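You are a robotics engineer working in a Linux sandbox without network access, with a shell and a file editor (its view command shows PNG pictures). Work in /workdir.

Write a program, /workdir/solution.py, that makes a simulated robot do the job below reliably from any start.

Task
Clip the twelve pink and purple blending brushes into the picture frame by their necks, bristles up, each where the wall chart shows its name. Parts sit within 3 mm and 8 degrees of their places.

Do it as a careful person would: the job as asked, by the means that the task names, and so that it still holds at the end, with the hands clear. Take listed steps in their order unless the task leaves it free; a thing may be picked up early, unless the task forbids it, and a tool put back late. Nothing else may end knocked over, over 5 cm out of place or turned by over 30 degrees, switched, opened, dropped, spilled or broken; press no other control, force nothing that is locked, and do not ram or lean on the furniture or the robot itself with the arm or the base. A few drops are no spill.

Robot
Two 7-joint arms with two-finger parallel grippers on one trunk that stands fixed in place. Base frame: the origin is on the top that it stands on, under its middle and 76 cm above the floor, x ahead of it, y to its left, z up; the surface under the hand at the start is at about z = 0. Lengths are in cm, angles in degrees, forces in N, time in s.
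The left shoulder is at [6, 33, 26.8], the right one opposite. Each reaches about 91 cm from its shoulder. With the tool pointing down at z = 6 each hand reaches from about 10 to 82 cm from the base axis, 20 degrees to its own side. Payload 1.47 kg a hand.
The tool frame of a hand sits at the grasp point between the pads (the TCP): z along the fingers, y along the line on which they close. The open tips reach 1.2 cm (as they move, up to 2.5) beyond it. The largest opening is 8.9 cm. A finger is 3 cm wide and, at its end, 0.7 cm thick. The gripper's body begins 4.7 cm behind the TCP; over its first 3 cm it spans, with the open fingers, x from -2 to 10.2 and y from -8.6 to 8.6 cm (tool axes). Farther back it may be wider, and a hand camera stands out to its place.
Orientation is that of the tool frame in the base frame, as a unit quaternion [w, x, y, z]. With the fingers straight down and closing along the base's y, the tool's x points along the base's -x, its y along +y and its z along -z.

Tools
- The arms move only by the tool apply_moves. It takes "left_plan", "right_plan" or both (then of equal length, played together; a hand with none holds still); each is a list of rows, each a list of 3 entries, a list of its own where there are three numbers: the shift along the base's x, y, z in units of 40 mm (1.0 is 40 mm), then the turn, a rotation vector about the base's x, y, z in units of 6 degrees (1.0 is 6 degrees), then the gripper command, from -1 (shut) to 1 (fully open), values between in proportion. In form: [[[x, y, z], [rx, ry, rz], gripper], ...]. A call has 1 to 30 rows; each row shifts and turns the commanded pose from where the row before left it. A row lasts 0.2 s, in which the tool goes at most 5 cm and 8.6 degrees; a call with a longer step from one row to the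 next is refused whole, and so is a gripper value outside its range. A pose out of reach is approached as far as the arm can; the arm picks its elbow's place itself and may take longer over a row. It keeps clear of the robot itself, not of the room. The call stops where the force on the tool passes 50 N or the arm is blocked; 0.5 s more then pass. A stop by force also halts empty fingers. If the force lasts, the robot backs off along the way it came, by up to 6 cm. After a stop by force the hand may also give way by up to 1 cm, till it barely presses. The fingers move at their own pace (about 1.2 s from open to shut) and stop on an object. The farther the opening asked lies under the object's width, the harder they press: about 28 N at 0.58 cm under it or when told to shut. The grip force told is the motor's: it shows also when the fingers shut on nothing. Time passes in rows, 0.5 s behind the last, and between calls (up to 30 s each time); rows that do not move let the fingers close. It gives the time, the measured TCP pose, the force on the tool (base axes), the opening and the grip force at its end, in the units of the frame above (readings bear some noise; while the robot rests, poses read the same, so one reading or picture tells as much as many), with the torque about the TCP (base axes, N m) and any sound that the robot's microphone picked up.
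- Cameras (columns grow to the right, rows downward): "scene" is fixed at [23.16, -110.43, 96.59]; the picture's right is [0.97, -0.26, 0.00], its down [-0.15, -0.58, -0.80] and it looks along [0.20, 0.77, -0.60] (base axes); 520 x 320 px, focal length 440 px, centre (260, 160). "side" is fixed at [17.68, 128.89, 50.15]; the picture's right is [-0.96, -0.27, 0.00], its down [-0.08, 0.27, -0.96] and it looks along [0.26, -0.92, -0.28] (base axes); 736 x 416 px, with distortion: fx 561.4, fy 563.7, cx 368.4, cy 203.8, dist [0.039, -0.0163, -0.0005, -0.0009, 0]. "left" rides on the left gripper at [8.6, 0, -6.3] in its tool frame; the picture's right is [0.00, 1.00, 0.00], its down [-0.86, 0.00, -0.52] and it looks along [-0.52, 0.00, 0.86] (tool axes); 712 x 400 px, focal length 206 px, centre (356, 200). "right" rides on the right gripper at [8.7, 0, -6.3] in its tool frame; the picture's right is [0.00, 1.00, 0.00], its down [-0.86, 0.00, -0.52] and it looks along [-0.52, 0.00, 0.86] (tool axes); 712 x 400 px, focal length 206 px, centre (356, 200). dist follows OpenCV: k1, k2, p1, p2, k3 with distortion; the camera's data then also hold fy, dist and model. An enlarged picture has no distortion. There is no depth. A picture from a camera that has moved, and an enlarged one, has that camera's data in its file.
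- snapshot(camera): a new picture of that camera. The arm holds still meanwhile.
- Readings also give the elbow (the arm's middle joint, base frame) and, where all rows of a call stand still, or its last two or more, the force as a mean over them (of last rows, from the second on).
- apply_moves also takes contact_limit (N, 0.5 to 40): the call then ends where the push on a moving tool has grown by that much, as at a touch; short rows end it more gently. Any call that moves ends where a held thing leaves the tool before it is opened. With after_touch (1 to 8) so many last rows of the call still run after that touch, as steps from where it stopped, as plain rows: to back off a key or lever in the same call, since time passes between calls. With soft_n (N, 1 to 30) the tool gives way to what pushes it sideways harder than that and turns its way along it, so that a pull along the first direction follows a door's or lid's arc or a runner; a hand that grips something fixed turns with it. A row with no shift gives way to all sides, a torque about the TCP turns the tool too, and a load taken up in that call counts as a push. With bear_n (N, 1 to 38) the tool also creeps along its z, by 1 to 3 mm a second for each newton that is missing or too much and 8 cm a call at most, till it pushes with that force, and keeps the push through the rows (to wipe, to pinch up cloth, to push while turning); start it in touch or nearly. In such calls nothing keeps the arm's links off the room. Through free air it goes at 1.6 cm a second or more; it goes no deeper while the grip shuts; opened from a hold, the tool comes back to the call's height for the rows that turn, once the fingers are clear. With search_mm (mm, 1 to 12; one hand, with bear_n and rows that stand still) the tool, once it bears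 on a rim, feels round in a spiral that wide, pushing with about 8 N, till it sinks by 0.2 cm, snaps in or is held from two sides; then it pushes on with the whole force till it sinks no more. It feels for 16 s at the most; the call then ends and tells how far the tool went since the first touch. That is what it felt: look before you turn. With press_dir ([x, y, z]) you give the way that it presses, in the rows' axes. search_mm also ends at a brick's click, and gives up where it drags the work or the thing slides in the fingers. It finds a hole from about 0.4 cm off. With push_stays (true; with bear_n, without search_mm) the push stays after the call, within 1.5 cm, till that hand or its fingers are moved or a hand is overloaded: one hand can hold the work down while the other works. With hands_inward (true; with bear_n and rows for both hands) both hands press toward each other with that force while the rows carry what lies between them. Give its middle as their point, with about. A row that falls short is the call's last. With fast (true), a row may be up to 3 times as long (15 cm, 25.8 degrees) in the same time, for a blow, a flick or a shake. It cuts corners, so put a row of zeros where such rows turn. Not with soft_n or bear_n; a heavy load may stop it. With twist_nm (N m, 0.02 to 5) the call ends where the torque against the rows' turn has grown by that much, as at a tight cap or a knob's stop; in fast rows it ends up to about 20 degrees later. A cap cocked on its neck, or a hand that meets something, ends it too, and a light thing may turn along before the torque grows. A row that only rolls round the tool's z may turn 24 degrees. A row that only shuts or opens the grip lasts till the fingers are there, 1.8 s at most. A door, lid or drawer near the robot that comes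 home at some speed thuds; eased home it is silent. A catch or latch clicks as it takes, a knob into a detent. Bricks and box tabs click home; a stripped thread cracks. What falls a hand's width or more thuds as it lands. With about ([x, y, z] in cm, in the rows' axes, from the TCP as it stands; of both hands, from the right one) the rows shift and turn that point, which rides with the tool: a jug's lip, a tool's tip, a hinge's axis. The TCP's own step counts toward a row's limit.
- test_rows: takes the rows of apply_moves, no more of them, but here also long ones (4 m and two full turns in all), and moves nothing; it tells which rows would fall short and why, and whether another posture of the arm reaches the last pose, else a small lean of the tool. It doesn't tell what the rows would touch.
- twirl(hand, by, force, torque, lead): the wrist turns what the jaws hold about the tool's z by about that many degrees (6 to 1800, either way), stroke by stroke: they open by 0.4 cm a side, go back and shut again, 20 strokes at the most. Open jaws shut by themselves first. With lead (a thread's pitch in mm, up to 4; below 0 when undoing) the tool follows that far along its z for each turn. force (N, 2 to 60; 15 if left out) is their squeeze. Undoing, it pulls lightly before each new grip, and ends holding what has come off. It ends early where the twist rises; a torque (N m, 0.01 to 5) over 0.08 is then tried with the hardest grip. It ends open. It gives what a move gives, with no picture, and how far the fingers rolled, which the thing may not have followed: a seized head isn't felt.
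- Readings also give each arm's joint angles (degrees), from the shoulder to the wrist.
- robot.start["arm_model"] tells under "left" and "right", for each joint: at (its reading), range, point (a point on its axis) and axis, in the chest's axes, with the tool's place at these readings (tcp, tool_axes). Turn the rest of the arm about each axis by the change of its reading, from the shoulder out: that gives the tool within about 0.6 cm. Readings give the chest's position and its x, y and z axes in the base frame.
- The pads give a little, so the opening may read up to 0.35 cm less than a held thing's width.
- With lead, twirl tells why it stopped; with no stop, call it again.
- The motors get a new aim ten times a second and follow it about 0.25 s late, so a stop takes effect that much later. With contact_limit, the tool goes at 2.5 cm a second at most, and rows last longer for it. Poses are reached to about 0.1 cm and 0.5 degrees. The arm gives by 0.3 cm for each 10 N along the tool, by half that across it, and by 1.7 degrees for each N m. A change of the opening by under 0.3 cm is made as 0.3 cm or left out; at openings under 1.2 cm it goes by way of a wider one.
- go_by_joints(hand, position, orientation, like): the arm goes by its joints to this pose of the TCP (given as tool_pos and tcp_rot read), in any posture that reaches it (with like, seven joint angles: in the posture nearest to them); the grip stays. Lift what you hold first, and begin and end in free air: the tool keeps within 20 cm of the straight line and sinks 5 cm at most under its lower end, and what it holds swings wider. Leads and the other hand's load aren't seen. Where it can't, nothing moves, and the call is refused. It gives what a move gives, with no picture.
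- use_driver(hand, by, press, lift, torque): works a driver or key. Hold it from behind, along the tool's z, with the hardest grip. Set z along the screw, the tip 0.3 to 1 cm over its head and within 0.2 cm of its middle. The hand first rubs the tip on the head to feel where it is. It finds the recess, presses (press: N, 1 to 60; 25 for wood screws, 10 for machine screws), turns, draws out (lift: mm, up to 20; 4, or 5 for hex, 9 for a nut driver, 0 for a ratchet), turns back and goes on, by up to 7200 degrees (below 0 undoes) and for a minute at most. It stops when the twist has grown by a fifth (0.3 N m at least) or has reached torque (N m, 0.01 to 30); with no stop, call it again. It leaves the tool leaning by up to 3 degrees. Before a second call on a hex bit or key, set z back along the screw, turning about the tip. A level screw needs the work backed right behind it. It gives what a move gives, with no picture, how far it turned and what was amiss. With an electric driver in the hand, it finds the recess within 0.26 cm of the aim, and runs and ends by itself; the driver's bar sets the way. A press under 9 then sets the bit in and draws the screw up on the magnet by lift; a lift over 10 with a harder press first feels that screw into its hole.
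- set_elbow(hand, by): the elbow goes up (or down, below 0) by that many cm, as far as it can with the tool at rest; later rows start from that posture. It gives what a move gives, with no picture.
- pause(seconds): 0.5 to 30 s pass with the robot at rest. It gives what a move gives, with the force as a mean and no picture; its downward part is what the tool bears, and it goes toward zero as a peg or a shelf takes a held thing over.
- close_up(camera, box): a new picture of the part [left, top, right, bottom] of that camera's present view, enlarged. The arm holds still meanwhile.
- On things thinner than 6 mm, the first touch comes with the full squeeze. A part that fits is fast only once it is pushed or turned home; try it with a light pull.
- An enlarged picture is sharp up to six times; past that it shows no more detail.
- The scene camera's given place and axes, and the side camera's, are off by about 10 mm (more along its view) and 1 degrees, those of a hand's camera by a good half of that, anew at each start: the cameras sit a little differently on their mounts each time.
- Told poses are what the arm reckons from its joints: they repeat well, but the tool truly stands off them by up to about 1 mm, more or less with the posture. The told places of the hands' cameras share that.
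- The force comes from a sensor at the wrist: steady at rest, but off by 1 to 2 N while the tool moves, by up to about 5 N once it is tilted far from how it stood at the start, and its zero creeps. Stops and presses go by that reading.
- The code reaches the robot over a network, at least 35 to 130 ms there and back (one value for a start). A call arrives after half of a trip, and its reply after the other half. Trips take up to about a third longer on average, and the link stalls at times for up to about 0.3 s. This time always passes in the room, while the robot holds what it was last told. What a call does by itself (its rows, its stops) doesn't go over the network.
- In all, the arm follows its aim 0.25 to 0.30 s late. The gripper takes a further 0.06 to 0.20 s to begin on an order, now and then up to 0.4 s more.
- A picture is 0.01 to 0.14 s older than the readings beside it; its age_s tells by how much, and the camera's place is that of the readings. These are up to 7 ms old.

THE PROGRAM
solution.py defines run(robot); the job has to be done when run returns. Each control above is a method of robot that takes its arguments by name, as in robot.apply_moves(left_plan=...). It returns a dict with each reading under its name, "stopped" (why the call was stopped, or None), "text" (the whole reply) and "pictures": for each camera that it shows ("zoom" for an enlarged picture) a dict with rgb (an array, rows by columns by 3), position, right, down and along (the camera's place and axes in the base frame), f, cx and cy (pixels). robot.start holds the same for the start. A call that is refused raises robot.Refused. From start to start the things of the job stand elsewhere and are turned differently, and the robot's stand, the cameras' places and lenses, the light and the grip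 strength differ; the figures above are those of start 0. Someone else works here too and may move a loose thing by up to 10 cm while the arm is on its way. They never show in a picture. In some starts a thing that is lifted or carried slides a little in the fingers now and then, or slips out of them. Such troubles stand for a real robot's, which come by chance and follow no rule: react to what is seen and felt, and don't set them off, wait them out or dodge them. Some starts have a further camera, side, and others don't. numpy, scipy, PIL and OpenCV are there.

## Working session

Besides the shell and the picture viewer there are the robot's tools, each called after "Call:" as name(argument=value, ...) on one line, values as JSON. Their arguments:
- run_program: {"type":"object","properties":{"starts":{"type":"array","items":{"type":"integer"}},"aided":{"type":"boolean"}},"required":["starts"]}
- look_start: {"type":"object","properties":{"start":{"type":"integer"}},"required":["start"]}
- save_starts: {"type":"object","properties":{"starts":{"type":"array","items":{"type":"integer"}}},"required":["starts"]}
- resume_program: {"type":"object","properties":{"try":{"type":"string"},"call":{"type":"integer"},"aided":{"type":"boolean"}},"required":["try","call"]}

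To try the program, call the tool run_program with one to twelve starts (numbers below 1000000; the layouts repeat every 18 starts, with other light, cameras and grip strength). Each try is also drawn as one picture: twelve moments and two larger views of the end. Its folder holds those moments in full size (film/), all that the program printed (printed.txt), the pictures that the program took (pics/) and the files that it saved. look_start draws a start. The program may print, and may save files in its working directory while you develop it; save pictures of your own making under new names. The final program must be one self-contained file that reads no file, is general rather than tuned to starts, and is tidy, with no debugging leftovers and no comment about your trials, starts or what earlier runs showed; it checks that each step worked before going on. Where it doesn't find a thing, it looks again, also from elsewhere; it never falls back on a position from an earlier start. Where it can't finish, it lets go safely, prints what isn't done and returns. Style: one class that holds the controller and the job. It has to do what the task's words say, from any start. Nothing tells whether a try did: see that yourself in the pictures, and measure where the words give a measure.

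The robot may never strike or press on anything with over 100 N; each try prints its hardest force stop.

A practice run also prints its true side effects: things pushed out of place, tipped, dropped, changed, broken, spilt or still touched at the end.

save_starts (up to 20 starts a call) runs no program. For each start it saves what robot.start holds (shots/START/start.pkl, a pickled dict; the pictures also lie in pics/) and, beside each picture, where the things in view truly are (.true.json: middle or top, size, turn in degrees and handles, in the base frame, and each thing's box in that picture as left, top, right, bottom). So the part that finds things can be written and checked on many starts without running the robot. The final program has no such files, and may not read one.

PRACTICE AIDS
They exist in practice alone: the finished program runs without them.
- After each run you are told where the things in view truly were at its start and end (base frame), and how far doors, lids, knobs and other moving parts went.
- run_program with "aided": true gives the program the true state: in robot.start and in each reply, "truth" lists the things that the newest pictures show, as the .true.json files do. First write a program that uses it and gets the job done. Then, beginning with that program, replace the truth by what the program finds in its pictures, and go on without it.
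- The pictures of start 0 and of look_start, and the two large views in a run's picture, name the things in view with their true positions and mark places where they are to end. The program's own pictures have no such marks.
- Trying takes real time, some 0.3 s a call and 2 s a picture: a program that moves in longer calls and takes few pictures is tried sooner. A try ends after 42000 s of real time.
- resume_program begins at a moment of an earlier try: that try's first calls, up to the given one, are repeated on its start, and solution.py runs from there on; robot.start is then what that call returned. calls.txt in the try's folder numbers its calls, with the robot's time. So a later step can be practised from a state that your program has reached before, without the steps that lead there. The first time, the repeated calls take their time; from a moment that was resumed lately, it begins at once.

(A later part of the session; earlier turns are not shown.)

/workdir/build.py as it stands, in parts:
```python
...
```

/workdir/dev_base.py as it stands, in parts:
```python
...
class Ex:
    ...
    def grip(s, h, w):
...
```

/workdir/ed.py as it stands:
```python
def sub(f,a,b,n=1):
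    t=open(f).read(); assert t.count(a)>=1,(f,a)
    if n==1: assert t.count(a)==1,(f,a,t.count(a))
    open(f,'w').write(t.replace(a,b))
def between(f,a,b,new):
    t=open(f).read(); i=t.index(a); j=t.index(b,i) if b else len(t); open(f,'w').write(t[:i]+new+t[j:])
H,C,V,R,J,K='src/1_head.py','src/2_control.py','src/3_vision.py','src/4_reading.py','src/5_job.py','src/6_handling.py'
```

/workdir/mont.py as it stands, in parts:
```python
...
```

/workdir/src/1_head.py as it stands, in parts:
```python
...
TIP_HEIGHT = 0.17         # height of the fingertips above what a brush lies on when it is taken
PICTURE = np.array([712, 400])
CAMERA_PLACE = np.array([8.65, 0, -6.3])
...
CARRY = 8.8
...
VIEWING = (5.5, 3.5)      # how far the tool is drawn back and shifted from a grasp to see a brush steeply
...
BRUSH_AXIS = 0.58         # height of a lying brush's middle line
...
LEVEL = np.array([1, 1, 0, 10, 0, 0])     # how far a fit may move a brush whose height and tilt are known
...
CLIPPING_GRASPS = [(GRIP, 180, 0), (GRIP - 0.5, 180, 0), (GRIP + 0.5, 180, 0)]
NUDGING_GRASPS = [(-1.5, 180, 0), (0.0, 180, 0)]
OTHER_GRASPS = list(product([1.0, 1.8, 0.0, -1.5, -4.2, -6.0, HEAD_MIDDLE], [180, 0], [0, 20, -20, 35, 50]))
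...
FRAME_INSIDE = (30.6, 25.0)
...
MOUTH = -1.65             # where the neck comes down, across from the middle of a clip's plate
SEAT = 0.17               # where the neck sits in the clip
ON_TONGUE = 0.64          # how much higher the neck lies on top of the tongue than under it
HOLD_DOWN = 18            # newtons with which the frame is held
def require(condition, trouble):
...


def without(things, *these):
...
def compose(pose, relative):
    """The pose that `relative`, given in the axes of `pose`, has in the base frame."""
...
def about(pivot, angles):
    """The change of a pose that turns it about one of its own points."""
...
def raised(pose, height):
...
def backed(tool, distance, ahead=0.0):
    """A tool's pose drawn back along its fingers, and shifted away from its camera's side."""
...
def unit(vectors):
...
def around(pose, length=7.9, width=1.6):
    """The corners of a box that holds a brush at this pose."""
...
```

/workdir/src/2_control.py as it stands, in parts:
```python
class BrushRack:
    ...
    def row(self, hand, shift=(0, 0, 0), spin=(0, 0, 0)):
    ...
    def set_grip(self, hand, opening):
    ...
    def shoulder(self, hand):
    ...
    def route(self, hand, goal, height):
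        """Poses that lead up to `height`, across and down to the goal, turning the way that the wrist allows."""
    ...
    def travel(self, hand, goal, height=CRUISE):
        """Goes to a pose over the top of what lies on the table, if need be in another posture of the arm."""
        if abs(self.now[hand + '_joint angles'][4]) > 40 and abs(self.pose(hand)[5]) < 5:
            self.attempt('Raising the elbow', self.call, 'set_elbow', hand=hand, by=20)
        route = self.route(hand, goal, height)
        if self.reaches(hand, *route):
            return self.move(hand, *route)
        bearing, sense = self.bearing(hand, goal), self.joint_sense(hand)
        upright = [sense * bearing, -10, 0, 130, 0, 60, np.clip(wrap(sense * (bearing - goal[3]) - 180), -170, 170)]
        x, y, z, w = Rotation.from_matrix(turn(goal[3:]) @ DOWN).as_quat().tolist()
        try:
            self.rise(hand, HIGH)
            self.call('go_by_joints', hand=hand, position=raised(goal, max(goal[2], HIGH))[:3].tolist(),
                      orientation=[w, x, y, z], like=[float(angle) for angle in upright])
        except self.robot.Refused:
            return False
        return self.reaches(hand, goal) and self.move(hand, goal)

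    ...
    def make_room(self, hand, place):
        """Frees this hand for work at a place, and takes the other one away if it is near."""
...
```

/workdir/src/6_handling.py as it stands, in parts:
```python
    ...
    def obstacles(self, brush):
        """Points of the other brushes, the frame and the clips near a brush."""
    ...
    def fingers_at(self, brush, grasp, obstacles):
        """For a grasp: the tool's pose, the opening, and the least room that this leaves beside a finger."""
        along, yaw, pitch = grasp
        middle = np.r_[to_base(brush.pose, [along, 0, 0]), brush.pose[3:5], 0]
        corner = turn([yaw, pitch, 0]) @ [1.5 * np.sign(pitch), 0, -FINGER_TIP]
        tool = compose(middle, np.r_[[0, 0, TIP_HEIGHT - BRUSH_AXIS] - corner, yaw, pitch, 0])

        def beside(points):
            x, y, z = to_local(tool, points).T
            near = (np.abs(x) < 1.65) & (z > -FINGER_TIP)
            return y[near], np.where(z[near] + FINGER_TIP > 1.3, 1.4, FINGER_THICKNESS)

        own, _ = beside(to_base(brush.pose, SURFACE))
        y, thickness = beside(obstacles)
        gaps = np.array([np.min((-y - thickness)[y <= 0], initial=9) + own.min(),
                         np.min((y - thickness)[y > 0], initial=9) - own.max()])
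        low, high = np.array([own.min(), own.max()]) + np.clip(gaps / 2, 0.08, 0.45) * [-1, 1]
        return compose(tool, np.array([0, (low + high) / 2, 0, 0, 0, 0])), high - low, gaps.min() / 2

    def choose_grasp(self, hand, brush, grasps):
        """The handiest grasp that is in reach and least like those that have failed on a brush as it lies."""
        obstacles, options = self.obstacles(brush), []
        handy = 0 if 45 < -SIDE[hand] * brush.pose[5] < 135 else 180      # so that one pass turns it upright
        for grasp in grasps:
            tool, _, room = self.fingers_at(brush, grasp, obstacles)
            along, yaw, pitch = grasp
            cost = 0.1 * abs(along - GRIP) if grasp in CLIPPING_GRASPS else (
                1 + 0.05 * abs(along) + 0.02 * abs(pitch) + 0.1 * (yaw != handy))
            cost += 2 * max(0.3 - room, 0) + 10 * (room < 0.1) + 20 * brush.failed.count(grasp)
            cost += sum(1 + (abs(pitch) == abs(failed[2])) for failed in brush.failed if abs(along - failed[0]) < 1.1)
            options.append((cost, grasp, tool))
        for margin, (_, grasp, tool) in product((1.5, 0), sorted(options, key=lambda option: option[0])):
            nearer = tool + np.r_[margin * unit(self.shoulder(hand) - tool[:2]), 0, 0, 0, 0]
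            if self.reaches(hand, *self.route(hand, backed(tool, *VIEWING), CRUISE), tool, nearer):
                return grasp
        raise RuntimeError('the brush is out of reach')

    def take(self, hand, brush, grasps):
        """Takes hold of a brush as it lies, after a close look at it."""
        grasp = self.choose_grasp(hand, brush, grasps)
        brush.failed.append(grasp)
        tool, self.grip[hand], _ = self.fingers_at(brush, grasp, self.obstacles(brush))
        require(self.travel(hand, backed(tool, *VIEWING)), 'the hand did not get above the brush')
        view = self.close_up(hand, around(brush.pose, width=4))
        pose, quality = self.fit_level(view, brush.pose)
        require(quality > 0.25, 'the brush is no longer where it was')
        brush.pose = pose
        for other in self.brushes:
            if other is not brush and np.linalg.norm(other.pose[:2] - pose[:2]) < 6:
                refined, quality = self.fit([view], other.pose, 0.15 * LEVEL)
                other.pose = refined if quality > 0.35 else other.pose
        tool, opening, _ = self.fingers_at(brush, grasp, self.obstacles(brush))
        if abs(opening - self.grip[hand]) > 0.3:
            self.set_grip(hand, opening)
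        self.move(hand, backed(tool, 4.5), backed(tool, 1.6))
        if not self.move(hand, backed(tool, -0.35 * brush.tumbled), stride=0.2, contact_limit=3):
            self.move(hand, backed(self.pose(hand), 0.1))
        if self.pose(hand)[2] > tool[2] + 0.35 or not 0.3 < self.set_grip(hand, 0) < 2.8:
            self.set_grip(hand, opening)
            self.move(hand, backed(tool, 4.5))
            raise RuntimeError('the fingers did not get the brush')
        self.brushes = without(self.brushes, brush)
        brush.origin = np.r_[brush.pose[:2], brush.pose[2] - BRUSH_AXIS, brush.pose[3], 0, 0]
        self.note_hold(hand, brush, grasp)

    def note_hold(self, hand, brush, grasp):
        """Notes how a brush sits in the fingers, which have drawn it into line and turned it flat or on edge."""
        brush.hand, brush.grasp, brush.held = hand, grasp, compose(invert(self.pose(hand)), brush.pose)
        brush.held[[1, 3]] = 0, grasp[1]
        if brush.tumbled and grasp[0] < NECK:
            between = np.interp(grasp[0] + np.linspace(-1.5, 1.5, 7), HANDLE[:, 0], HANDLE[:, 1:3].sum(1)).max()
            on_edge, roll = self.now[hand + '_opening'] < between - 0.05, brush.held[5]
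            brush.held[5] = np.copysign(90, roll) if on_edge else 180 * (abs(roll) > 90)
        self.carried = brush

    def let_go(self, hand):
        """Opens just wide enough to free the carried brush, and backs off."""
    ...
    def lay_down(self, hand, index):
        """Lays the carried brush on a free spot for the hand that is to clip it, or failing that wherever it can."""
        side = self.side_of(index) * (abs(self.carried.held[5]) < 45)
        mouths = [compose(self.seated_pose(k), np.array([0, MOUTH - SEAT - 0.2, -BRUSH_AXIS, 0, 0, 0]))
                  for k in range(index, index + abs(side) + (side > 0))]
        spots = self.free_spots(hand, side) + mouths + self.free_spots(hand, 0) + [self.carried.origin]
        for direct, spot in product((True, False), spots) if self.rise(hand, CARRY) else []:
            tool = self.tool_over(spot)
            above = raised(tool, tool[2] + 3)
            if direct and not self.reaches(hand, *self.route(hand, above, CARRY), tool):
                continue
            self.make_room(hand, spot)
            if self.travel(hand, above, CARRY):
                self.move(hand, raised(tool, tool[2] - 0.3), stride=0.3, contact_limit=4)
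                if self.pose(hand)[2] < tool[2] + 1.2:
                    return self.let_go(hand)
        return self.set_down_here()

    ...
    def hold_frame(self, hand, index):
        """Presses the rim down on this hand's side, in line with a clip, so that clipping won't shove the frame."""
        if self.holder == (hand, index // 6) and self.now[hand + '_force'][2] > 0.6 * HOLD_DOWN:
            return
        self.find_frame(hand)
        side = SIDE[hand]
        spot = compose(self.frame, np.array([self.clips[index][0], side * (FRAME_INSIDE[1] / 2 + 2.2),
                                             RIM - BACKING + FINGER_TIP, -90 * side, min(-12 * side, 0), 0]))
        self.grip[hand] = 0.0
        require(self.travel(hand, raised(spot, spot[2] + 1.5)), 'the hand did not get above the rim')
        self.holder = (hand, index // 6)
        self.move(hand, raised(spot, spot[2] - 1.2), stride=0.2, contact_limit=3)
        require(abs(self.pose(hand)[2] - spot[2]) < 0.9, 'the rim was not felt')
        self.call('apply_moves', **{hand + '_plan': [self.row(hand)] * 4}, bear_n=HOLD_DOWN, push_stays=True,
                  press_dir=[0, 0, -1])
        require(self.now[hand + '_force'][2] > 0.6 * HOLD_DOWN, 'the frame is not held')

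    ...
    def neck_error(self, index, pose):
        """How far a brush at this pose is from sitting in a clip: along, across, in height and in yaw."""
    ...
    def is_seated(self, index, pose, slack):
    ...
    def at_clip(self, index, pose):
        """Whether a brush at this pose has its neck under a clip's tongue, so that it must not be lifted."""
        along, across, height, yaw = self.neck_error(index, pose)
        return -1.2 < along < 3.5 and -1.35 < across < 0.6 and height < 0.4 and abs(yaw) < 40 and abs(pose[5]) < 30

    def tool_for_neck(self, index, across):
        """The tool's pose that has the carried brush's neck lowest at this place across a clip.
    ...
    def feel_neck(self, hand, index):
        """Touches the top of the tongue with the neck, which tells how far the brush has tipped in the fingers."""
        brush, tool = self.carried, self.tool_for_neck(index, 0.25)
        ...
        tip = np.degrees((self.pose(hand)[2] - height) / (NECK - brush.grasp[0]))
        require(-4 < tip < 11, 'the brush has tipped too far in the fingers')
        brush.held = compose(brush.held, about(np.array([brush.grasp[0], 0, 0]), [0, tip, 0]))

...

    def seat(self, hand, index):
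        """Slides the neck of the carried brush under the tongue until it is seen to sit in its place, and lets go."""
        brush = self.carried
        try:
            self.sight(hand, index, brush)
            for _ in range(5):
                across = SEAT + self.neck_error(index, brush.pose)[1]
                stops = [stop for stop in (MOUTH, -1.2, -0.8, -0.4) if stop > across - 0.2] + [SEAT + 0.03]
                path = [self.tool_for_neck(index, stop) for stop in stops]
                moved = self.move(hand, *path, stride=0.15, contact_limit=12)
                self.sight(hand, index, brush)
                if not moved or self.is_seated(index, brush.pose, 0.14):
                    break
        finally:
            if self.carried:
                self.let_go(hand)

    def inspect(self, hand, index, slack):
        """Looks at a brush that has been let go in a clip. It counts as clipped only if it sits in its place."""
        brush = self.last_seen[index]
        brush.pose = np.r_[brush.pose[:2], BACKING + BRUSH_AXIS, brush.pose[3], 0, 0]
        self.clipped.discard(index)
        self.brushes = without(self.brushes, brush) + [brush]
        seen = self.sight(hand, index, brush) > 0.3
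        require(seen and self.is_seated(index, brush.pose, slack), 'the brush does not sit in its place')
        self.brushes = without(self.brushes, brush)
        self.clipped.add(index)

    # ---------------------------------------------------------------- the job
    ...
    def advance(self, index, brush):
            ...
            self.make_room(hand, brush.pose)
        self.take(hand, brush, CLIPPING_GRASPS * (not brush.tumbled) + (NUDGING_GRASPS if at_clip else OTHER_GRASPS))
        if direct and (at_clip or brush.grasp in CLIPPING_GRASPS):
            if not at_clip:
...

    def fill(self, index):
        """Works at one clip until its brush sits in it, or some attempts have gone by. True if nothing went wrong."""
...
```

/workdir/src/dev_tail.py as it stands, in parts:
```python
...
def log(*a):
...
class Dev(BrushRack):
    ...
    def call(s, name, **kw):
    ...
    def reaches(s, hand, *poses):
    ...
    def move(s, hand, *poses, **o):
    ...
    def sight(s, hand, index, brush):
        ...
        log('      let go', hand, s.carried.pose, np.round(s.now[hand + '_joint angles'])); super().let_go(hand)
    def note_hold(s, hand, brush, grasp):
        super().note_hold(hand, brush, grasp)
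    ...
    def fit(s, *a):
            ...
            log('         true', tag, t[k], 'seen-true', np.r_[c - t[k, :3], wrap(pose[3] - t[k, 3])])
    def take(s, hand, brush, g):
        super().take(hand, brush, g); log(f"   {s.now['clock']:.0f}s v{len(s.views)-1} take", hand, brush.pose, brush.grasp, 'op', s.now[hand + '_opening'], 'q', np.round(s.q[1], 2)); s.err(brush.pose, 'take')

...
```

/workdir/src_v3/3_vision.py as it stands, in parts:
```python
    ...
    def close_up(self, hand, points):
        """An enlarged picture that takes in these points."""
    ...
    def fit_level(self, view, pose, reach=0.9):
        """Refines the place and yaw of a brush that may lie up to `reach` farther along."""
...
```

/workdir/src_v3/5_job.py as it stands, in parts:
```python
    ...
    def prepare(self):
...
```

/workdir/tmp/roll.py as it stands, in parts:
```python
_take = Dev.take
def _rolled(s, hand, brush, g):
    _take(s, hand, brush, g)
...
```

```bash
cd /workdir; cat t21.py; python t21.py 2>&1 | tail -40; cat t22.py; python t22.py | tail -30
```

```text
import glob,re
for f in sorted(glob.glob('runs/0[12]*/log.txt')):
    if int(f[5:8])<14: continue
    L=open(f).read().split('\n')
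    for i,l in enumerate(L):
        m=re.search(r' tip (\S+) F .* tool \[\s*(\S+)\s+(\S+)',l)
        if not m: continue
        seg=[]
        for k in L[i+1:i+16]:
            if ' tip ' in k or 'take' in k: break
            seg.append(k)
            if 'FILL' in k or 'TROUBLE' in k: break
        s=[re.search(r'sight \[([^\]]*)\]',k).group(1).split() for k in seg if 'sight [' in k]
        if not s: continue
        if float(s[0][2])>0.17 or any('STOP' in k for k in seg):
            tr=[re.search(r'true\s+\[([^\]]*)\]',k).group(1).split() for k in seg if re.search(r'true\s+\[',k)]
            print(f[5:-8],'x',m.group(2),'tip',m.group(1),[' '.join(x) for x in s],'STOP' if any('STOP' in k for k in seg) else '',seg[-1][seg[-1].find('FILL') if 'FILL' in seg[-1] else 10:][:14],[(t[2],t[4]) for t in tr[:1]])
017_start38 x 49.72 tip 1.06 ['0.09 -1.82 0.12 -1.31', '-0.15 -0.2 0.05 -1.43', '0.14 0.09 0.02 0.03', '-0.02 -0. 0.09 -1.88', '0.1 0.2 0.05 -0.07'] STOP  lay_down FAIL [('2.2', '1.')]
019_start20 x 49.77 tip -0.09 ['-0.05 -1.76 0.35 0.21']   [('2.4', '18.')]
019_start55 x 49.81 tip 0.86 ['-0.03 -1.85 0.3 0.1', '0. 0.13 0.12 0.91', '0.02 0.05 0. 0.92']  FILL 5 True fr [('2.5', '16.')]
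019_start56 x 49.72 tip -0.14 ['-0.03 -1.69 0.26 0.71', '0.08 -0.08 0.06 -0.97', '0.12 -0.08 0. -0.41']  FILL 5 True fr [('2.4', '12.')]
019_start58 x 49.53 tip 0.57 ['0.03 -1.86 0.39 -0.09', '0.1 -1.37 0.32 -2.06', '0.16 -1.41 0. -2.23'] STOP  TROUBLE the b [('2.6', '8.')]
019_start58 x 35.24 tip 0.09 ['-0.03 -1.82 0.27 -4.13', '-0.03 -0.05 0.04 0.31', '-0.14 -0.05 0. 0.61']  FILL 11 True f [('2.4', '2.')]
019_start59 x 49.72 tip -0.03 ['0.06 -1.82 0.31 -0.39', '-0.05 -0.04 0.05 -0.28', '-0.1 -0.04 0. 0.08']  FILL 5 True fr [('2.5', '14.')]
021_start101 x 44.72 tip -0.37 ['0.02 -1.88 0.35 -0.68', '-0.07 -0.04 0.02 -0.14', '-0.03 -0.09 0. -0.07']  FILL 5 True fr [('2.5', '16.')]
021_start90 x 50.85 tip 0.25 ['0.02 -1.71 0.34 0.18', '0.11 -1.37 0.39 -3.48', '0.03 -1.49 0. -4.17'] STOP 21 TROUBLE the [('2.5', '16.')]
021_start90 x 50.76 tip 0.15 ['-0. -1.81 0.28 0.56', '0.04 -0.78 -0.06 -1.66', '-0.18 0.23 -0.08 0.46', '-0.14 0.24 -0.08 0.57', '-0.03 0.19 0.07 0.93', '0.07 0.18 0.14 0.9', '0.06 0.16 0. 0.79']  FILL 5 True fr [('2.4', '21.')]
021_start93 x 49.98 tip 0.78 ['-0.07 -1.73 0.27 0.64', '0.11 -0.38 0.04 -1.54', '-0.11 0.24 0.05 0.69', '-0.02 0.23 0.07 0.52', '0.04 -0.02 0.06 0.09', '0.08 -0.03 0. -0.05']  FILL 5 True fr [('2.5', '20.')]
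021_start95 x 49.9 tip 0.35 ['-0.06 -1.67 0.25 0.4', '0.04 -0.05 0.1 -1.11', '0.05 -0.1 0. -0.88']  FILL 5 True fr [('2.4', '14.')]
023_start127 x 50.14 tip -1.12 ['-0. -1.71 0.24 0.45', '-0.03 -0.37 0.11 -1.57', '0.02 0.23 0.06 0.25', '-0.04 0.04 0.08 0.15', '-0.02 0.06 0. 0.7']  FILL 5 True fr [('2.5', '13.')]
023_start131 x 50.3 tip 0.17 ['0.02 -1.73 0.3 0.1', '0.01 -1.3 0.18 -2.06', '-0.08 -1.36 0. -2.4'] STOP 2 TROUBLE the  [('2.4', '16.')]
023_start134 x 50.43 tip 0.37 ['0.07 -1.72 0.39 0.21', '0.09 -0.97 0.01 -2.57', '-0.11 0.28 -0. 0.24', '-0.09 0.27 0.02 0.63', '-0.08 0.26 0.03 0.73', '0.07 0.09 0.03 0.14', '0.01 0.02 0. 0.1']  rue  [54.  -5. [('2.5', '20.')]
023_start134 x 35.31 tip -0.41 ['-0.04 -1.79 0.19 0.68', '-0.1 -0. 0.03 -0.2', '-0.22 -0.07 0. -0.24']  FILL 11 True f [('2.4', '8.')]
023_start137 x 46.49 tip -1.99 ['-0.01 -1.72 0.32 0.48', '0.17 -1.58 0.38 -4.05', '0.2 -1.49 -0. -4.58'] STOP 5 TROUBLE the  [('2.6', '11.')]
023_start137 x 32.65 tip -0.26 ['-0.12 -1.77 0.2 0.62', '0.09 -0.05 0.04 -0.34', '0.12 -0.09 -0. -1.08']  FILL 11 True f [('2.4', '10.')]
from dv import *
s=D('023_start131'); s.now={'right_opening':1.88}
for idx in (5,11):
  for shy in (0,0.15,0.22):
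    s.carried=SimpleNamespace(hand='right',held=np.array([-3.5,0,-2.09-shy,180,0,0.]))
    out=[]
    for a in (-1.65,-1.55,-1.45,-1.3,-1.2,-1.0,-0.8,-0.4,0.2):
        t=s.tool_for_neck(idx,a); p=compose(t,s.carried.held); e=s.neck_error(idx,p)
        out.append(f'{a}: h{e[2]:.2f} y{e[3]:.0f} p{p[4]:.0f} r{p[5]:.0f}')
    print(idx,shy,' | '.join(out))
5 0 -1.65: h0.28 y0 p1 r-14 | -1.55: h0.24 y0 p1 r-14 | -1.45: h0.21 y0 p2 r-14 | -1.3: h0.17 y0 p2 r-10 | -1.2: h0.13 y-2 p1 r-10 | -1.0: h0.13 y0 p1 r-10 | -0.8: h0.11 y0 p1 r-8 | -0.4: h0.04 y-2 p0 r0 | 0.2: h0.04 y0 p0 r0
5 0.15 -1.65: h0.22 y0 p0 r-14 | -1.55: h0.18 y0 p0 r-14 | -1.45: h0.18 y0 p0 r-12 | -1.3: h0.09 y-2 p0 r-10 | -1.2: h0.07 y-2 p0 r-10 | -1.0: h0.07 y0 p0 r-10 | -0.8: h0.06 y0 p0 r-6 | -0.4: h0.04 y0 p0 r0 | 0.2: h0.04 y0 p0 r0
5 0.22 -1.65: h0.20 y0 p0 r-16 | -1.55: h0.17 y0 p0 r-14 | -1.45: h0.12 y0 p0 r-14 | -1.3: h0.10 y0 p0 r-10 | -1.2: h0.07 y0 p0 r-10 | -1.0: h0.06 y0 p-0 r-8 | -0.8: h0.05 y0 p0 r-4 | -0.4: h0.04 y0 p0 r0 | 0.2: h0.04 y0 p0 r0
11 0 -1.65: h0.15 y0 p1 r-10 | -1.55: h0.13 y0 p1 r-10 | -1.45: h0.11 y0 p1 r-8 | -1.3: h0.05 y-4 p0 r0 | -1.2: h0.04 y-4 p0 r0 | -1.0: h0.04 y-2 p0 r0 | -0.8: h0.04 y0 p0 r0 | -0.4: h0.04 y0 p0 r0 | 0.2: h0.04 y0 p0 r0
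11 0.15 -1.65: h0.08 y0 p0 r-10 | -1.55: h0.07 y0 p0 r-10 | -1.45: h0.06 y0 p0 r-8 | -1.3: h0.05 y0 p0 r-6 | -1.2: h0.05 y0 p0 r-4 | -1.0: h0.04 y0 p0 r-2 | -0.8: h0.04 y0 p0 r0 | -0.4: h0.04 y0 p0 r0 | 0.2: h0.04 y0 p0 r0
11 0.22 -1.65: h0.07 y0 p0 r-8 | -1.55: h0.06 y0 p0 r-8 | -1.45: h0.05 y0 p0 r-6 | -1.3: h0.04 y0 p0 r-4 | -1.2: h0.04 y0 p0 r-2 | -1.0: h0.04 y0 p0 r0 | -0.8: h0.04 y0 p0 r0 | -0.4: h0.04 y0 p0 r0 | 0.2: h0.04 y0 p0 r0
```

```bash
cd /workdir; cat t24.py; cat t23.py; cat dv.py
```

```text
import glob,re,numpy as np
rows=[]
for f in sorted(glob.glob('runs/0[12]*/log.txt')):
    if int(f[5:8])<19: continue
    L=open(f).read().split('\n')
    for i,l in enumerate(L):
        m=re.search(r' tip (\S+) F .* tool \[\s*(\S+)\s+(\S+)',l)
        if not m: continue
        seg=[]
        for k in L[i+1:i+18]:
            if ' tip ' in k or 'take' in k: break
            seg.append(k)
            if 'FILL' in k or 'TROUBLE' in k: break
        s=[[float(x) for x in re.search(r'sight \[([^\]]*)\]',k).group(1).split()] for k in seg if 'sight [' in k]
        if len(s)<2 or s[0][2]>0.17: continue
        tr=[re.search(r'true\s+\[([^\]]*)\]',k).group(1).split() for k in seg if re.search(r'true\s+\[',k)]
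        if s[1][1]<-0.2 or abs(float(m.group(1)))>1.8: print(f[5:-8],m.group(2),m.group(3),'tip',m.group(1),s[:2],len(s),[(t[2],t[4]) for t in tr[:2]])
        rows.append((float(m.group(1)),s[0][2],s[1][1],len(s)))
rows=np.array(rows); print(len(rows),rows.mean(0),rows.std(0))
from dv import *
s=D(sys.argv[1]); first={}; last=None
for k,v in enumerate(s.V):
    d=[]
    for t in v['truth'] or []:
        if 'clip tongue' in t['name'] and 'loose' not in t['name']:
            first.setdefault(t['name'],np.array(t['centre'][:2])-(0 if last is None else last)); d.append(np.array(t['centre'][:2])-first[t['name']])
    if d:
        d=np.mean(d,0)
        if last is None or np.abs(d-last).max()>0.06: print(k,round(v['clock']),v['hand'],v['tag'],d, '<-', s.V[k-1]['tag'])
        last=d
import pickle,sys,time,glob,os,numpy as np,cv2
sys.path.insert(0,'/workdir')
from mont import mont
np.set_printoptions(suppress=True,precision=2,linewidth=200)
exec(compile(''.join(open(f).read() for f in sorted(glob.glob('/workdir/src/[1-9]_*.py'))),'src','exec'))
class D(BrushRack):
    def __init__(s,run):
        super().__init__(SimpleNamespace(start={}))
        P=pickle.load(open(f'/workdir/runs/{run}/dev.pkl','rb')); s.run_name=run
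        s.mount,s.frame,s.clips,s.free=P['mount'],P['frame'],P['clips'],P['free']
        s.names=P.get('names') or [c['name'] for c in P['cells']]; s.brushes=[SimpleNamespace(**c) for c in P['brushes']]; s.V=P['views']
    def v(s,k):
        v=SimpleNamespace(**s.V[k]); v.rgb=cv2.imdecode(v.rgb,1); return v
    def tagged(s,t): return [s.v(k) for k,v in enumerate(s.V) if t in v['tag']]
    def truth(s,v): return np.array([(*t['centre'],t['yaw'],t['tilt']) for t in v.truth or [] if t['name']=='blending brush']).reshape(-1,5)
    def draw(s,v,poses=(),txt=''):
        im=np.ascontiguousarray(v.rgb[...,::-1])
        for p in poses:
            for a in s.project(v,to_base(p,s.outline(v,p)[0])): cv2.circle(im,tuple((a*16).astype(int)),10,(0,255,0),-1,shift=4)
        cv2.putText(im,f'{v.k} {v.tag[:24]} {txt}',(4,18),0,0.6,(0,0,255),2); return im
if __name__=='__main__':
    s=D(sys.argv[1]); ims=[]
    for a in sys.argv[4:]:
        if a[0].isdigit():
            r=[int(x) for x in a.split('-')]; ims+=[s.draw(s.v(k)) for k in range(r[0],min(r[-1]+1,len(s.V)))]
        else: ims+=[s.draw(v) for v in s.tagged(a)]
    mont(ims,'/workdir/tmp/m.png',int(sys.argv[2]),float(sys.argv[3]))
```

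```bash
cd /workdir; cp -r src src_v4; cat > tmp/e1.py <<'EOF'
from ed import *
# shallow grip near the rim
sub(H,"""PICTURE = np""","""SHALLOW = 0.22            # how much higher they are on a brush that has to be clipped close to the rim
PICTURE = np""")
sub(K,'''"""For a grasp: the tool's pose, the opening, and the least room that this leaves beside a finger."""''',
      '''"""For a grasp: the tool's pose, the opening, and the room that this leaves beside each finger."""''')
sub(K,"high - low, gaps.min() / 2","high - low, gaps / 2")
sub(K,"""            tool, _, room = self.fingers_at(brush, grasp, obstacles)
            along, yaw, pitch = grasp
""","""            tool, _, gaps = self.fingers_at(brush, grasp, obstacles)
            (along, yaw, pitch), room = grasp, gaps.min()
""")
between(K,"    def take(self","    def note_hold",'''    def look_closely(self, hand, brush):
        """Measures a brush and its neighbours from just above them."""
        view = self.close_up(hand, around(brush.pose, width=4))
        pose, quality = self.fit_level(view, brush.pose)
        require(quality > 0.25, 'the brush is no longer where it was')
        brush.pose = pose
        for other in without(self.brushes, brush):
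            if np.linalg.norm(other.pose[:2] - pose[:2]) < 6:
                refined, quality = self.fit([view], other.pose, 0.15 * LEVEL)
                other.pose = refined if quality > 0.35 else other.pose

    def lower_onto(self, hand, tool, beyond, gaps):
        """Lowers open fingers round a brush. If one lands too high, they edge toward the side with more room."""
        self.move(hand, backed(tool, 4.5), backed(tool, 1.6))
        for shift in (0, 0.4, 0.8):
            aim = compose(tool, np.array([0, np.copysign(shift, gaps[1] - gaps[0]), 0, 0, 0, 0]))
            if shift:
                self.move(hand, raised(aim, self.pose(hand)[2]), stride=0.2, contact_limit=4)
            if not self.move(hand, backed(aim, -beyond), stride=0.2, contact_limit=3):
                self.move(hand, backed(self.pose(hand), 0.1))
            if self.pose(hand)[2] < tool[2] + 0.3:
                return True
        return False

    def take(self, hand, brush, grasps, near_rim):
        """Takes hold of a brush as it lies; with the very tips of the fingers if it is to be clipped near the rim."""
        grasp = self.choose_grasp(hand, brush, grasps)
        brush.failed.append(grasp)
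        tool, self.grip[hand], _ = self.fingers_at(brush, grasp, self.obstacles(brush))
        require(self.travel(hand, backed(tool, *VIEWING)), 'the hand did not get above the brush')
        self.look_closely(hand, brush)
        tool, opening, gaps = self.fingers_at(brush, grasp, self.obstacles(brush))
        if near_rim and grasp in CLIPPING_GRASPS:
            tool = backed(tool, SHALLOW)
        if abs(opening - self.grip[hand]) > 0.3:
            self.set_grip(hand, opening)
        if not self.lower_onto(hand, tool, 0.35 * brush.tumbled, gaps) or not 0.3 < self.set_grip(hand, 0) < 2.8:
            self.set_grip(hand, opening)
            self.move(hand, backed(self.pose(hand), 4.5))
            raise RuntimeError('the fingers did not get the brush')
        self.brushes = without(self.brushes, brush)
        brush.origin = np.r_[brush.pose[:2], brush.pose[2] - BRUSH_AXIS, brush.pose[3], 0, 0]
        self.note_hold(hand, brush, grasp)

''')
sub(K,"""        self.carried = brush

    def let_go""","""        brush.pose, self.carried = compose(self.pose(hand), brush.held), brush

    def let_go""")
sub(K,"""            if direct and not self.reaches(hand, *self.route(hand, above, CARRY), tool):
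                continue
            self.make_room(hand, spot)
""","""            self.make_room(hand, spot)
            if direct and not self.reaches(hand, *self.route(hand, above, CARRY), tool):
                continue
""")
sub(K,"""        self.call('apply_moves', **{hand + '_plan': [self.row(hand)] * 4}, bear_n=HOLD_DOWN, push_stays=True,
                  press_dir=[0, 0, -1])
""","""        way = unit(np.r_[0.3 * unit(self.shoulder(hand) - spot[:2]), -1])       # the arm gives outward as it presses
        self.call('apply_moves', **{hand + '_plan': [self.row(hand)] * 4}, bear_n=HOLD_DOWN, push_stays=True,
                  press_dir=way.tolist())
""")
sub(K,"-1.2 < along < 3.5 and -1.35 < across < 0.6 and height < 0.4 and abs(yaw) < 40 and abs(pose[5]) < 30",
      "-1.2 < along < 3.5 and -1.65 < across < 0.6 and height < 0.5 and abs(yaw) < 40 and abs(pose[5]) < 35")
sub(K,"about(np.array([brush.grasp[0], 0, 0]), [0, tip, 0]))","about(np.array([brush.grasp[0], 0, 0]), [0, max(tip, -1.5), 0]))")
sub(K,"require(-4 < tip < 11,","require(-4.5 < tip < 11,")
between(K,"    def seat(self","    def inspect",'''    def seat(self, hand, index):
        """Slides the neck of the carried brush under the tongue until it is seen to sit in its place, and lets go.

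        A neck that catches on the lip is drawn back and tried lower; if it won't go under, the brush stays in hand.
        """
        def across():
            return SEAT + self.neck_error(index, brush.pose)[1]

        brush, lower = self.carried, 0.0
        try:
            self.sight(hand, index, brush)
            for _ in range(6):
                stops = [stop for stop in (MOUTH, -1.45, -1.2, -0.8, -0.4) if stop > across() - 0.2] + [SEAT + 0.03]
                path = [backed(self.tool_for_neck(index, stop), -lower * (stop < -0.5)) for stop in stops]
                self.move(hand, *path, stride=0.15, contact_limit=12)
                self.sight(hand, index, brush)
                if across() < UNDER_LIP:
                    self.move(hand, self.tool_for_neck(index, MOUTH), stride=0.3)
                    lower += 0.08
                    require(lower < 0.2, 'the neck does not go under the tongue')
                elif self.is_seated(index, brush.pose, 0.14):
                    break
        finally:
            if self.carried and across() > MOUTH + 0.25:
                self.let_go(hand)
        require(not self.carried, 'the neck does not go under the tongue')

''')
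sub(H,"SEAT = 0.17 ","UNDER_LIP = -0.95         # where it has passed the tip of the lip\nSEAT = 0.17 ")
sub(K,"""        self.take(hand, brush, CLIPPING_GRASPS * (not brush.tumbled) + (NUDGING_GRASPS if at_clip else OTHER_GRASPS))
""","""        grasps = CLIPPING_GRASPS * (not brush.tumbled) + (NUDGING_GRASPS if at_clip else OTHER_GRASPS)
        self.take(hand, brush, grasps, direct and self.clips[index][1] < 3.5 - FRAME_INSIDE[1] / 2)
        at_clip = at_clip or self.at_clip(index, brush.pose)
""")
sub(C,"abs(self.pose(hand)[5]) < 5:","(np.abs(self.pose(hand)[4:]) < [40, 5]).all():")
EOF
python tmp/e1.py; sed -i 's/def take(s, hand, brush, g):/def take(s, hand, brush, *g):/; s/super().take(hand, brush, g)/super().take(hand, brush, *g)/' src/dev_tail.py; sed -i 's/brush, g)/brush, *g)/' tmp/roll.py; grep -n "brush, \*g" src/dev_tail.py tmp/roll.py; python build.py
```

```text
src/dev_tail.py:96:    def take(s, hand, brush, *g):
src/dev_tail.py:97:        super().take(hand, brush, *g); log(f"   {s.now['clock']:.0f}s v{len(s.views)-1} take", hand, brush.pose, brush.grasp, 'op', s.now[hand + '_opening'], 'q', np.round(s.q[1], 2)); s.err(brush.pose, 'take')
tmp/roll.py:3:def _rolled(s, hand, brush, *g):
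tmp/roll.py:4:    _take(s, hand, brush, *g)
1639 lines
missing: set()
undefined __class__ g
```

```bash
cd /workdir; cat > tmp/e2.py <<'EOF'
from ed import *
between(K,"                self.move(hand, *path, stride=0.15, contact_limit=12)","        finally:\n            if self.carried and across()",'''                self.move(hand, *path, stride=0.15, contact_limit=12)
                stopped = self.now['stopped']
                self.sight(hand, index, brush)
                if across() < UNDER_LIP:
                    self.move(hand, self.tool_for_neck(index, MOUTH), stride=0.3)
                    lower += 0.08
                    require(lower < 0.2, 'the neck does not go under the tongue')
                    self.sight(hand, index, brush)
                elif stopped or self.is_seated(index, brush.pose, 0.14):
                    break
''')
EOF
python tmp/e2.py
cat > tmp/sixth.py <<'EOF'

def _job(s):
    s.prepare()
    for index in (4, 10): s.fill(index)
    for index, n in ((5, 7), (11, 3)):
        for k in range(n):
            s.fill(index)
            if index not in s.clipped: break
            if k == n - 1: break
            brush = s.last_seen[index]; s.clipped.discard(index); s.brushes.append(brush); brush.failed = []
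            log('   UNCLIP')
            try:
                s.hold_frame('left', index)
                s.take('right', brush, CLIPPING_GRASPS, True)
                s.move('right', *[s.tool_for_neck(index, a) for a in (-0.4, -0.8, -1.2, -1.45, MOUTH, MOUTH - 0.15)], stride=0.2)
                if k % 3 == 2: s.let_go('right'); log('   LEFT AT MOUTH'); s.fill_doubt = True
                else: s.lay_down('right', index)
            except RuntimeError as e: log('unclip failed', e)
Dev.do_job = _job
EOF
python build.py tmp/sixth.py
```

```text
1661 lines
missing: set()
undefined __class__ g
```

Call:
run_program(starts=[131,137], aided=true)

```text
start 131: the program ran to its end; ended at 1993 s after 1343 calls; force stops 2, the hardest at 50 N; side effects: none; picture: runs/024_start131/film.png
truly, at the start (base frame, cm): blending brush middle [37.4, 25.5, 1.2], turned -1.0 degrees; blending brush middle [37.8, 21.9, 1.2], turned 8.0 degrees; blending brush middle [36.6, 17.6, 1.2], turned -11.0 degrees; blending brush middle [32.5, -27.9, 1.2], turned 9.0 degrees; blending brush middle [33.7, -31.0, 1.2], turned -5.0 degrees; blending brush middle [32.8, -34.4, 1.2], turned -1.0 degrees; blending brush middle [20.3, 24.0, 1.2], turned -107.0 degrees; blending brush middle [18.6, -38.2, 1.2], turned -63.0 degrees; blending brush middle [32.9, -37.3, 1.2], turned 0.0 degrees; blending brush middle [32.9, -40.3, 1.2], turned 5.0 degrees; blending brush middle [40.3, -47.4, 1.2], turned 5.0 degrees; blending brush middle [32.2, -42.9, 1.2], turned 4.0 degrees; first lower clip tongue middle [40.4, 3.4, 1.6], turned to -0.0 degrees (shut 0.0, open 28.0); second lower clip tongue middle [40.5, -0.5, 1.6], turned to -0.0 degrees (shut 0.0, open 28.0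); first upper clip tongue middle [55.7, 4.4, 1.6], turned to -0.0 degrees (shut 0.0, open 28.0); second upper clip tongue middle [55.7, -0.1, 1.6], turned to -0.0 degrees (shut 0.0, open 28.0)
truly, at the end (base frame, cm): blending brush middle [37.4, 25.5, 1.2], turned -1.0 degrees; blending brush middle [37.8, 21.9, 1.2], turned 8.0 degrees; blending brush middle [36.6, 17.6, 1.2], turned -11.0 degrees; blending brush middle [32.7, -28.4, 1.2], turned 5.0 degrees; blending brush middle [54.2, -14.8, 2.1], turned -8.0 degrees; blending brush middle [54.2, -18.8, 2.1], turned 1.0 degrees; blending brush middle [20.3, 24.0, 1.2], turned -107.0 degrees; blending brush middle [18.6, -38.2, 1.2], turned -63.0 degrees; blending brush middle [32.9, -37.3, 1.2], turned 0.0 degrees; blending brush middle [32.9, -40.3, 1.2], turned 5.0 degrees; blending brush middle [38.9, -14.7, 2.1], turned 1.0 degrees; blending brush middle [38.7, -18.4, 2.1], turned -1.0 degrees; blank card middle [30.0, 41.5, 0.0], turned -86.0 degrees; label strip middle [31.2, -55.6, 0.1], its own corners [[29.1, -52.5, 0.1], [32.5, -59.1, 0.1], [33.3, -58.7, 0.1], [29.9, -52.1, 0.1]], 100% lying open; label strip middle [25.2, -54.1, 0.1], its own corners [[25.3, -50.6, 0.2], [24.2, -57.5, 0.3], [25.1, -57.6, 0.3], [26.2, -50.7, 0.2]], 100% lying open; label strip middle [28.0, -56.3, 0.0], its own corners [[26.6, -52.8, 0.1], [28.5, -60.1, 0.1], [29.3, -59.8, 0.1], [27.5, -52.6, 0.1]], 100% lying open
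truly, parts that move: first lower clip tongue turns from 0 (shut) to 28 (open) degrees: -0 at the start, -0 to -0 on the way, -0 at the end; second lower clip tongue turns from 0 (shut) to 28 (open) degrees: -0 at the start, -0 to -0 on the way, -0 at the end; first upper clip tongue turns from 0 (shut) to 28 (open) degrees: -0 at the start, -0 to -0 on the way, -0 at the end; second upper clip tongue turns from 0 (shut) to 28 (open) degrees: -0 at the start, -0 to -0 on the way, -0 at the end; sixth lower clip tongue turns from 0 (shut) to 28 (open) degrees: -0 at the start, -0 to 5.5 on the way, -0 at the end; fifth lower clip tongue turns from 0 (shut) to 28 (open) degrees: -0 at the start, -0 to -0 on the way, -0 at the end; loose clip tongue turns from 0 (shut) to 28 (open) degrees: -0 at the start, -0 to -0 on the way, -0 at the end; fourth upper clip tongue turns from 0 (shut) to 28 (open) degrees: -0 at the start, -0 to -0 on the way, -0 at the end
Clip 6: the clip is not where it was.
Clip 6: the fingers did not get the brush.
Clip 6: the fingers did not get the brush.
Clip 6: the fingers did not get the brush.
Clip 6: the fingers did not get the brush.
Clip 6: the brush does not sit as it should.
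Clip 6: the fingers did not get the brush.
Clip 6: the clip is not where it was.
Clip 6: the fingers did not get the brush.
Clip 6: the brush does not sit as it should.
Clip 6: the fingers did not get the brush.
Clip 6: the clip is not where it was.
Clip 6: the fingers did not get the brush.
Clip 6: the fingers did not get the brush.
Clip 6: the fingers did not get the brush.
Not done: clips [1, 2, 3, 4, 7, 8, 9, 10].
real 3111 clock 1993.1 views 305 calls 1016

start 137: the program ran to its end; ended at 900 s after 611 calls; force stops 2, the hardest at 50 N; side effects: none; picture: runs/024_start137/film.png
truly, at the start (base frame, cm): blending brush middle [32.4, 30.5, 1.2], turned -1.0 degrees; blending brush middle [32.8, 26.9, 1.2], turned 8.0 degrees; blending brush middle [31.6, 22.6, 1.2], turned -11.0 degrees; blending brush middle [27.5, -22.9, 1.2], turned 9.0 degrees; blending brush middle [28.7, -26.0, 1.2], turned -5.0 degrees; blending brush middle [27.8, -29.4, 1.2], turned -1.0 degrees; blending brush middle [17.8, 30.8, 1.2], turned -89.0 degrees; blending brush middle [15.1, -35.4, 1.2], turned -94.0 degrees; blending brush middle [27.6, -32.3, 1.2], turned 1.0 degrees; blending brush middle [27.9, -35.3, 1.2], turned 5.0 degrees; blending brush middle [29.3, -42.7, 1.2], turned 20.0 degrees; blending brush middle [27.2, -37.9, 1.2], turned 4.0 degrees; sixth upper clip tongue middle [50.7, -11.3, 1.6], turned to -0.0 degrees (shut 0.0, open 28.0); sixth lower clip tongue middle [35.4, -10.7, 1.6], turned to -0.0 degrees (shut 0.0, open 28.0); fifth upper clip tongue middle [50.9, -7.6, 1.6], turned to -0.0 degrees (shut 0.0, open 28.0); fifth lower clip tongue middle [35.7, -7.1, 1.6], turned to -0.0 degrees (shut 0.0, open 28.0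)
truly, at the end (base frame, cm): blending brush middle [32.4, 30.5, 1.2], turned -1.0 degrees; blending brush middle [32.8, 26.9, 1.2], turned 8.0 degrees; blending brush middle [31.6, 22.6, 1.2], turned -11.0 degrees; blending brush middle [27.5, -22.9, 1.2], turned 9.0 degrees; blending brush middle [48.4, -8.8, 2.1], turned 15.0 degrees; blending brush middle [48.1, -11.1, 2.1], turned 12.0 degrees; blending brush middle [17.8, 30.8, 1.2], turned -89.0 degrees; blending brush middle [15.1, -35.4, 1.2], turned -94.0 degrees; blending brush middle [27.6, -32.3, 1.2], turned 1.0 degrees; blending brush middle [27.9, -35.3, 1.2], turned 5.0 degrees; blending brush middle [33.0, -7.7, 2.1], turned 1.0 degrees; blending brush middle [32.7, -11.1, 2.1], turned -1.0 degrees; label strip middle [30.8, -53.6, 0.1], its own corners [[31.3, -50.3, 0.3], [29.4, -56.6, 0.3], [30.3, -56.9, 0.3], [32.1, -50.6, 0.3]], 100% lying open; label strip middle [26.2, -50.6, 0.1], its own corners [[24.1, -47.5, 0.1], [27.5, -54.1, 0.1], [28.3, -53.7, 0.1], [24.9, -47.1, 0.1]], 100% lying open; blank card middle [25.0, 46.5, 0.0], turned -86.0 degrees; blending brush middle [32.1, 34.2, 1.2], turned -1.0 degrees
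truly, parts that move: sixth upper clip tongue turns from 0 (shut) to 28 (open) degrees: -0 at the start, -0 to -0 on the way, -0 at the end; sixth lower clip tongue turns from 0 (shut) to 28 (open) degrees: -0 at the start, -0 to 3.6 on the way, -0 at the end; fifth upper clip tongue turns from 0 (shut) to 28 (open) degrees: -0 at the start, -0 to -0 on the way, -0 at the end; fifth lower clip tongue turns from 0 (shut) to 28 (open) degrees: -0 at the start, -0 to -0 on the way, -0 at the end; loose clip tongue turns from 0 (shut) to 28 (open) degrees: -0 at the start, -0 to -0 on the way, -0 at the end; loose clip tongue turns from 0 (shut) to 28 (open) degrees: -0 at the start, -0 to -0 on the way, -0 at the end; loose clip tongue turns from 0 (shut) to 28 (open) degrees: -0 at the start, -0 to -0 on the way, -0 at the end; loose clip tongue turns from 0 (shut) to 28 (open) degrees: -0 at the start, -0 to -0 on the way, -0 at the end
Clip 6: something is in the way before the clip.
Clip 6: the brush slipped out of the fingers.
Clip 6: the brush slipped out of the fingers.
Clip 6: the brush slipped out of the fingers.
Clip 6: the fingers did not get the brush.
Clip 6: the fingers did not get the brush.
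Clip 12: the clip is not where it was.
Not done: clips [1, 2, 3, 4, 6, 7, 8, 9, 10].
real 1348 clock 900.0 views 146 calls 454
```

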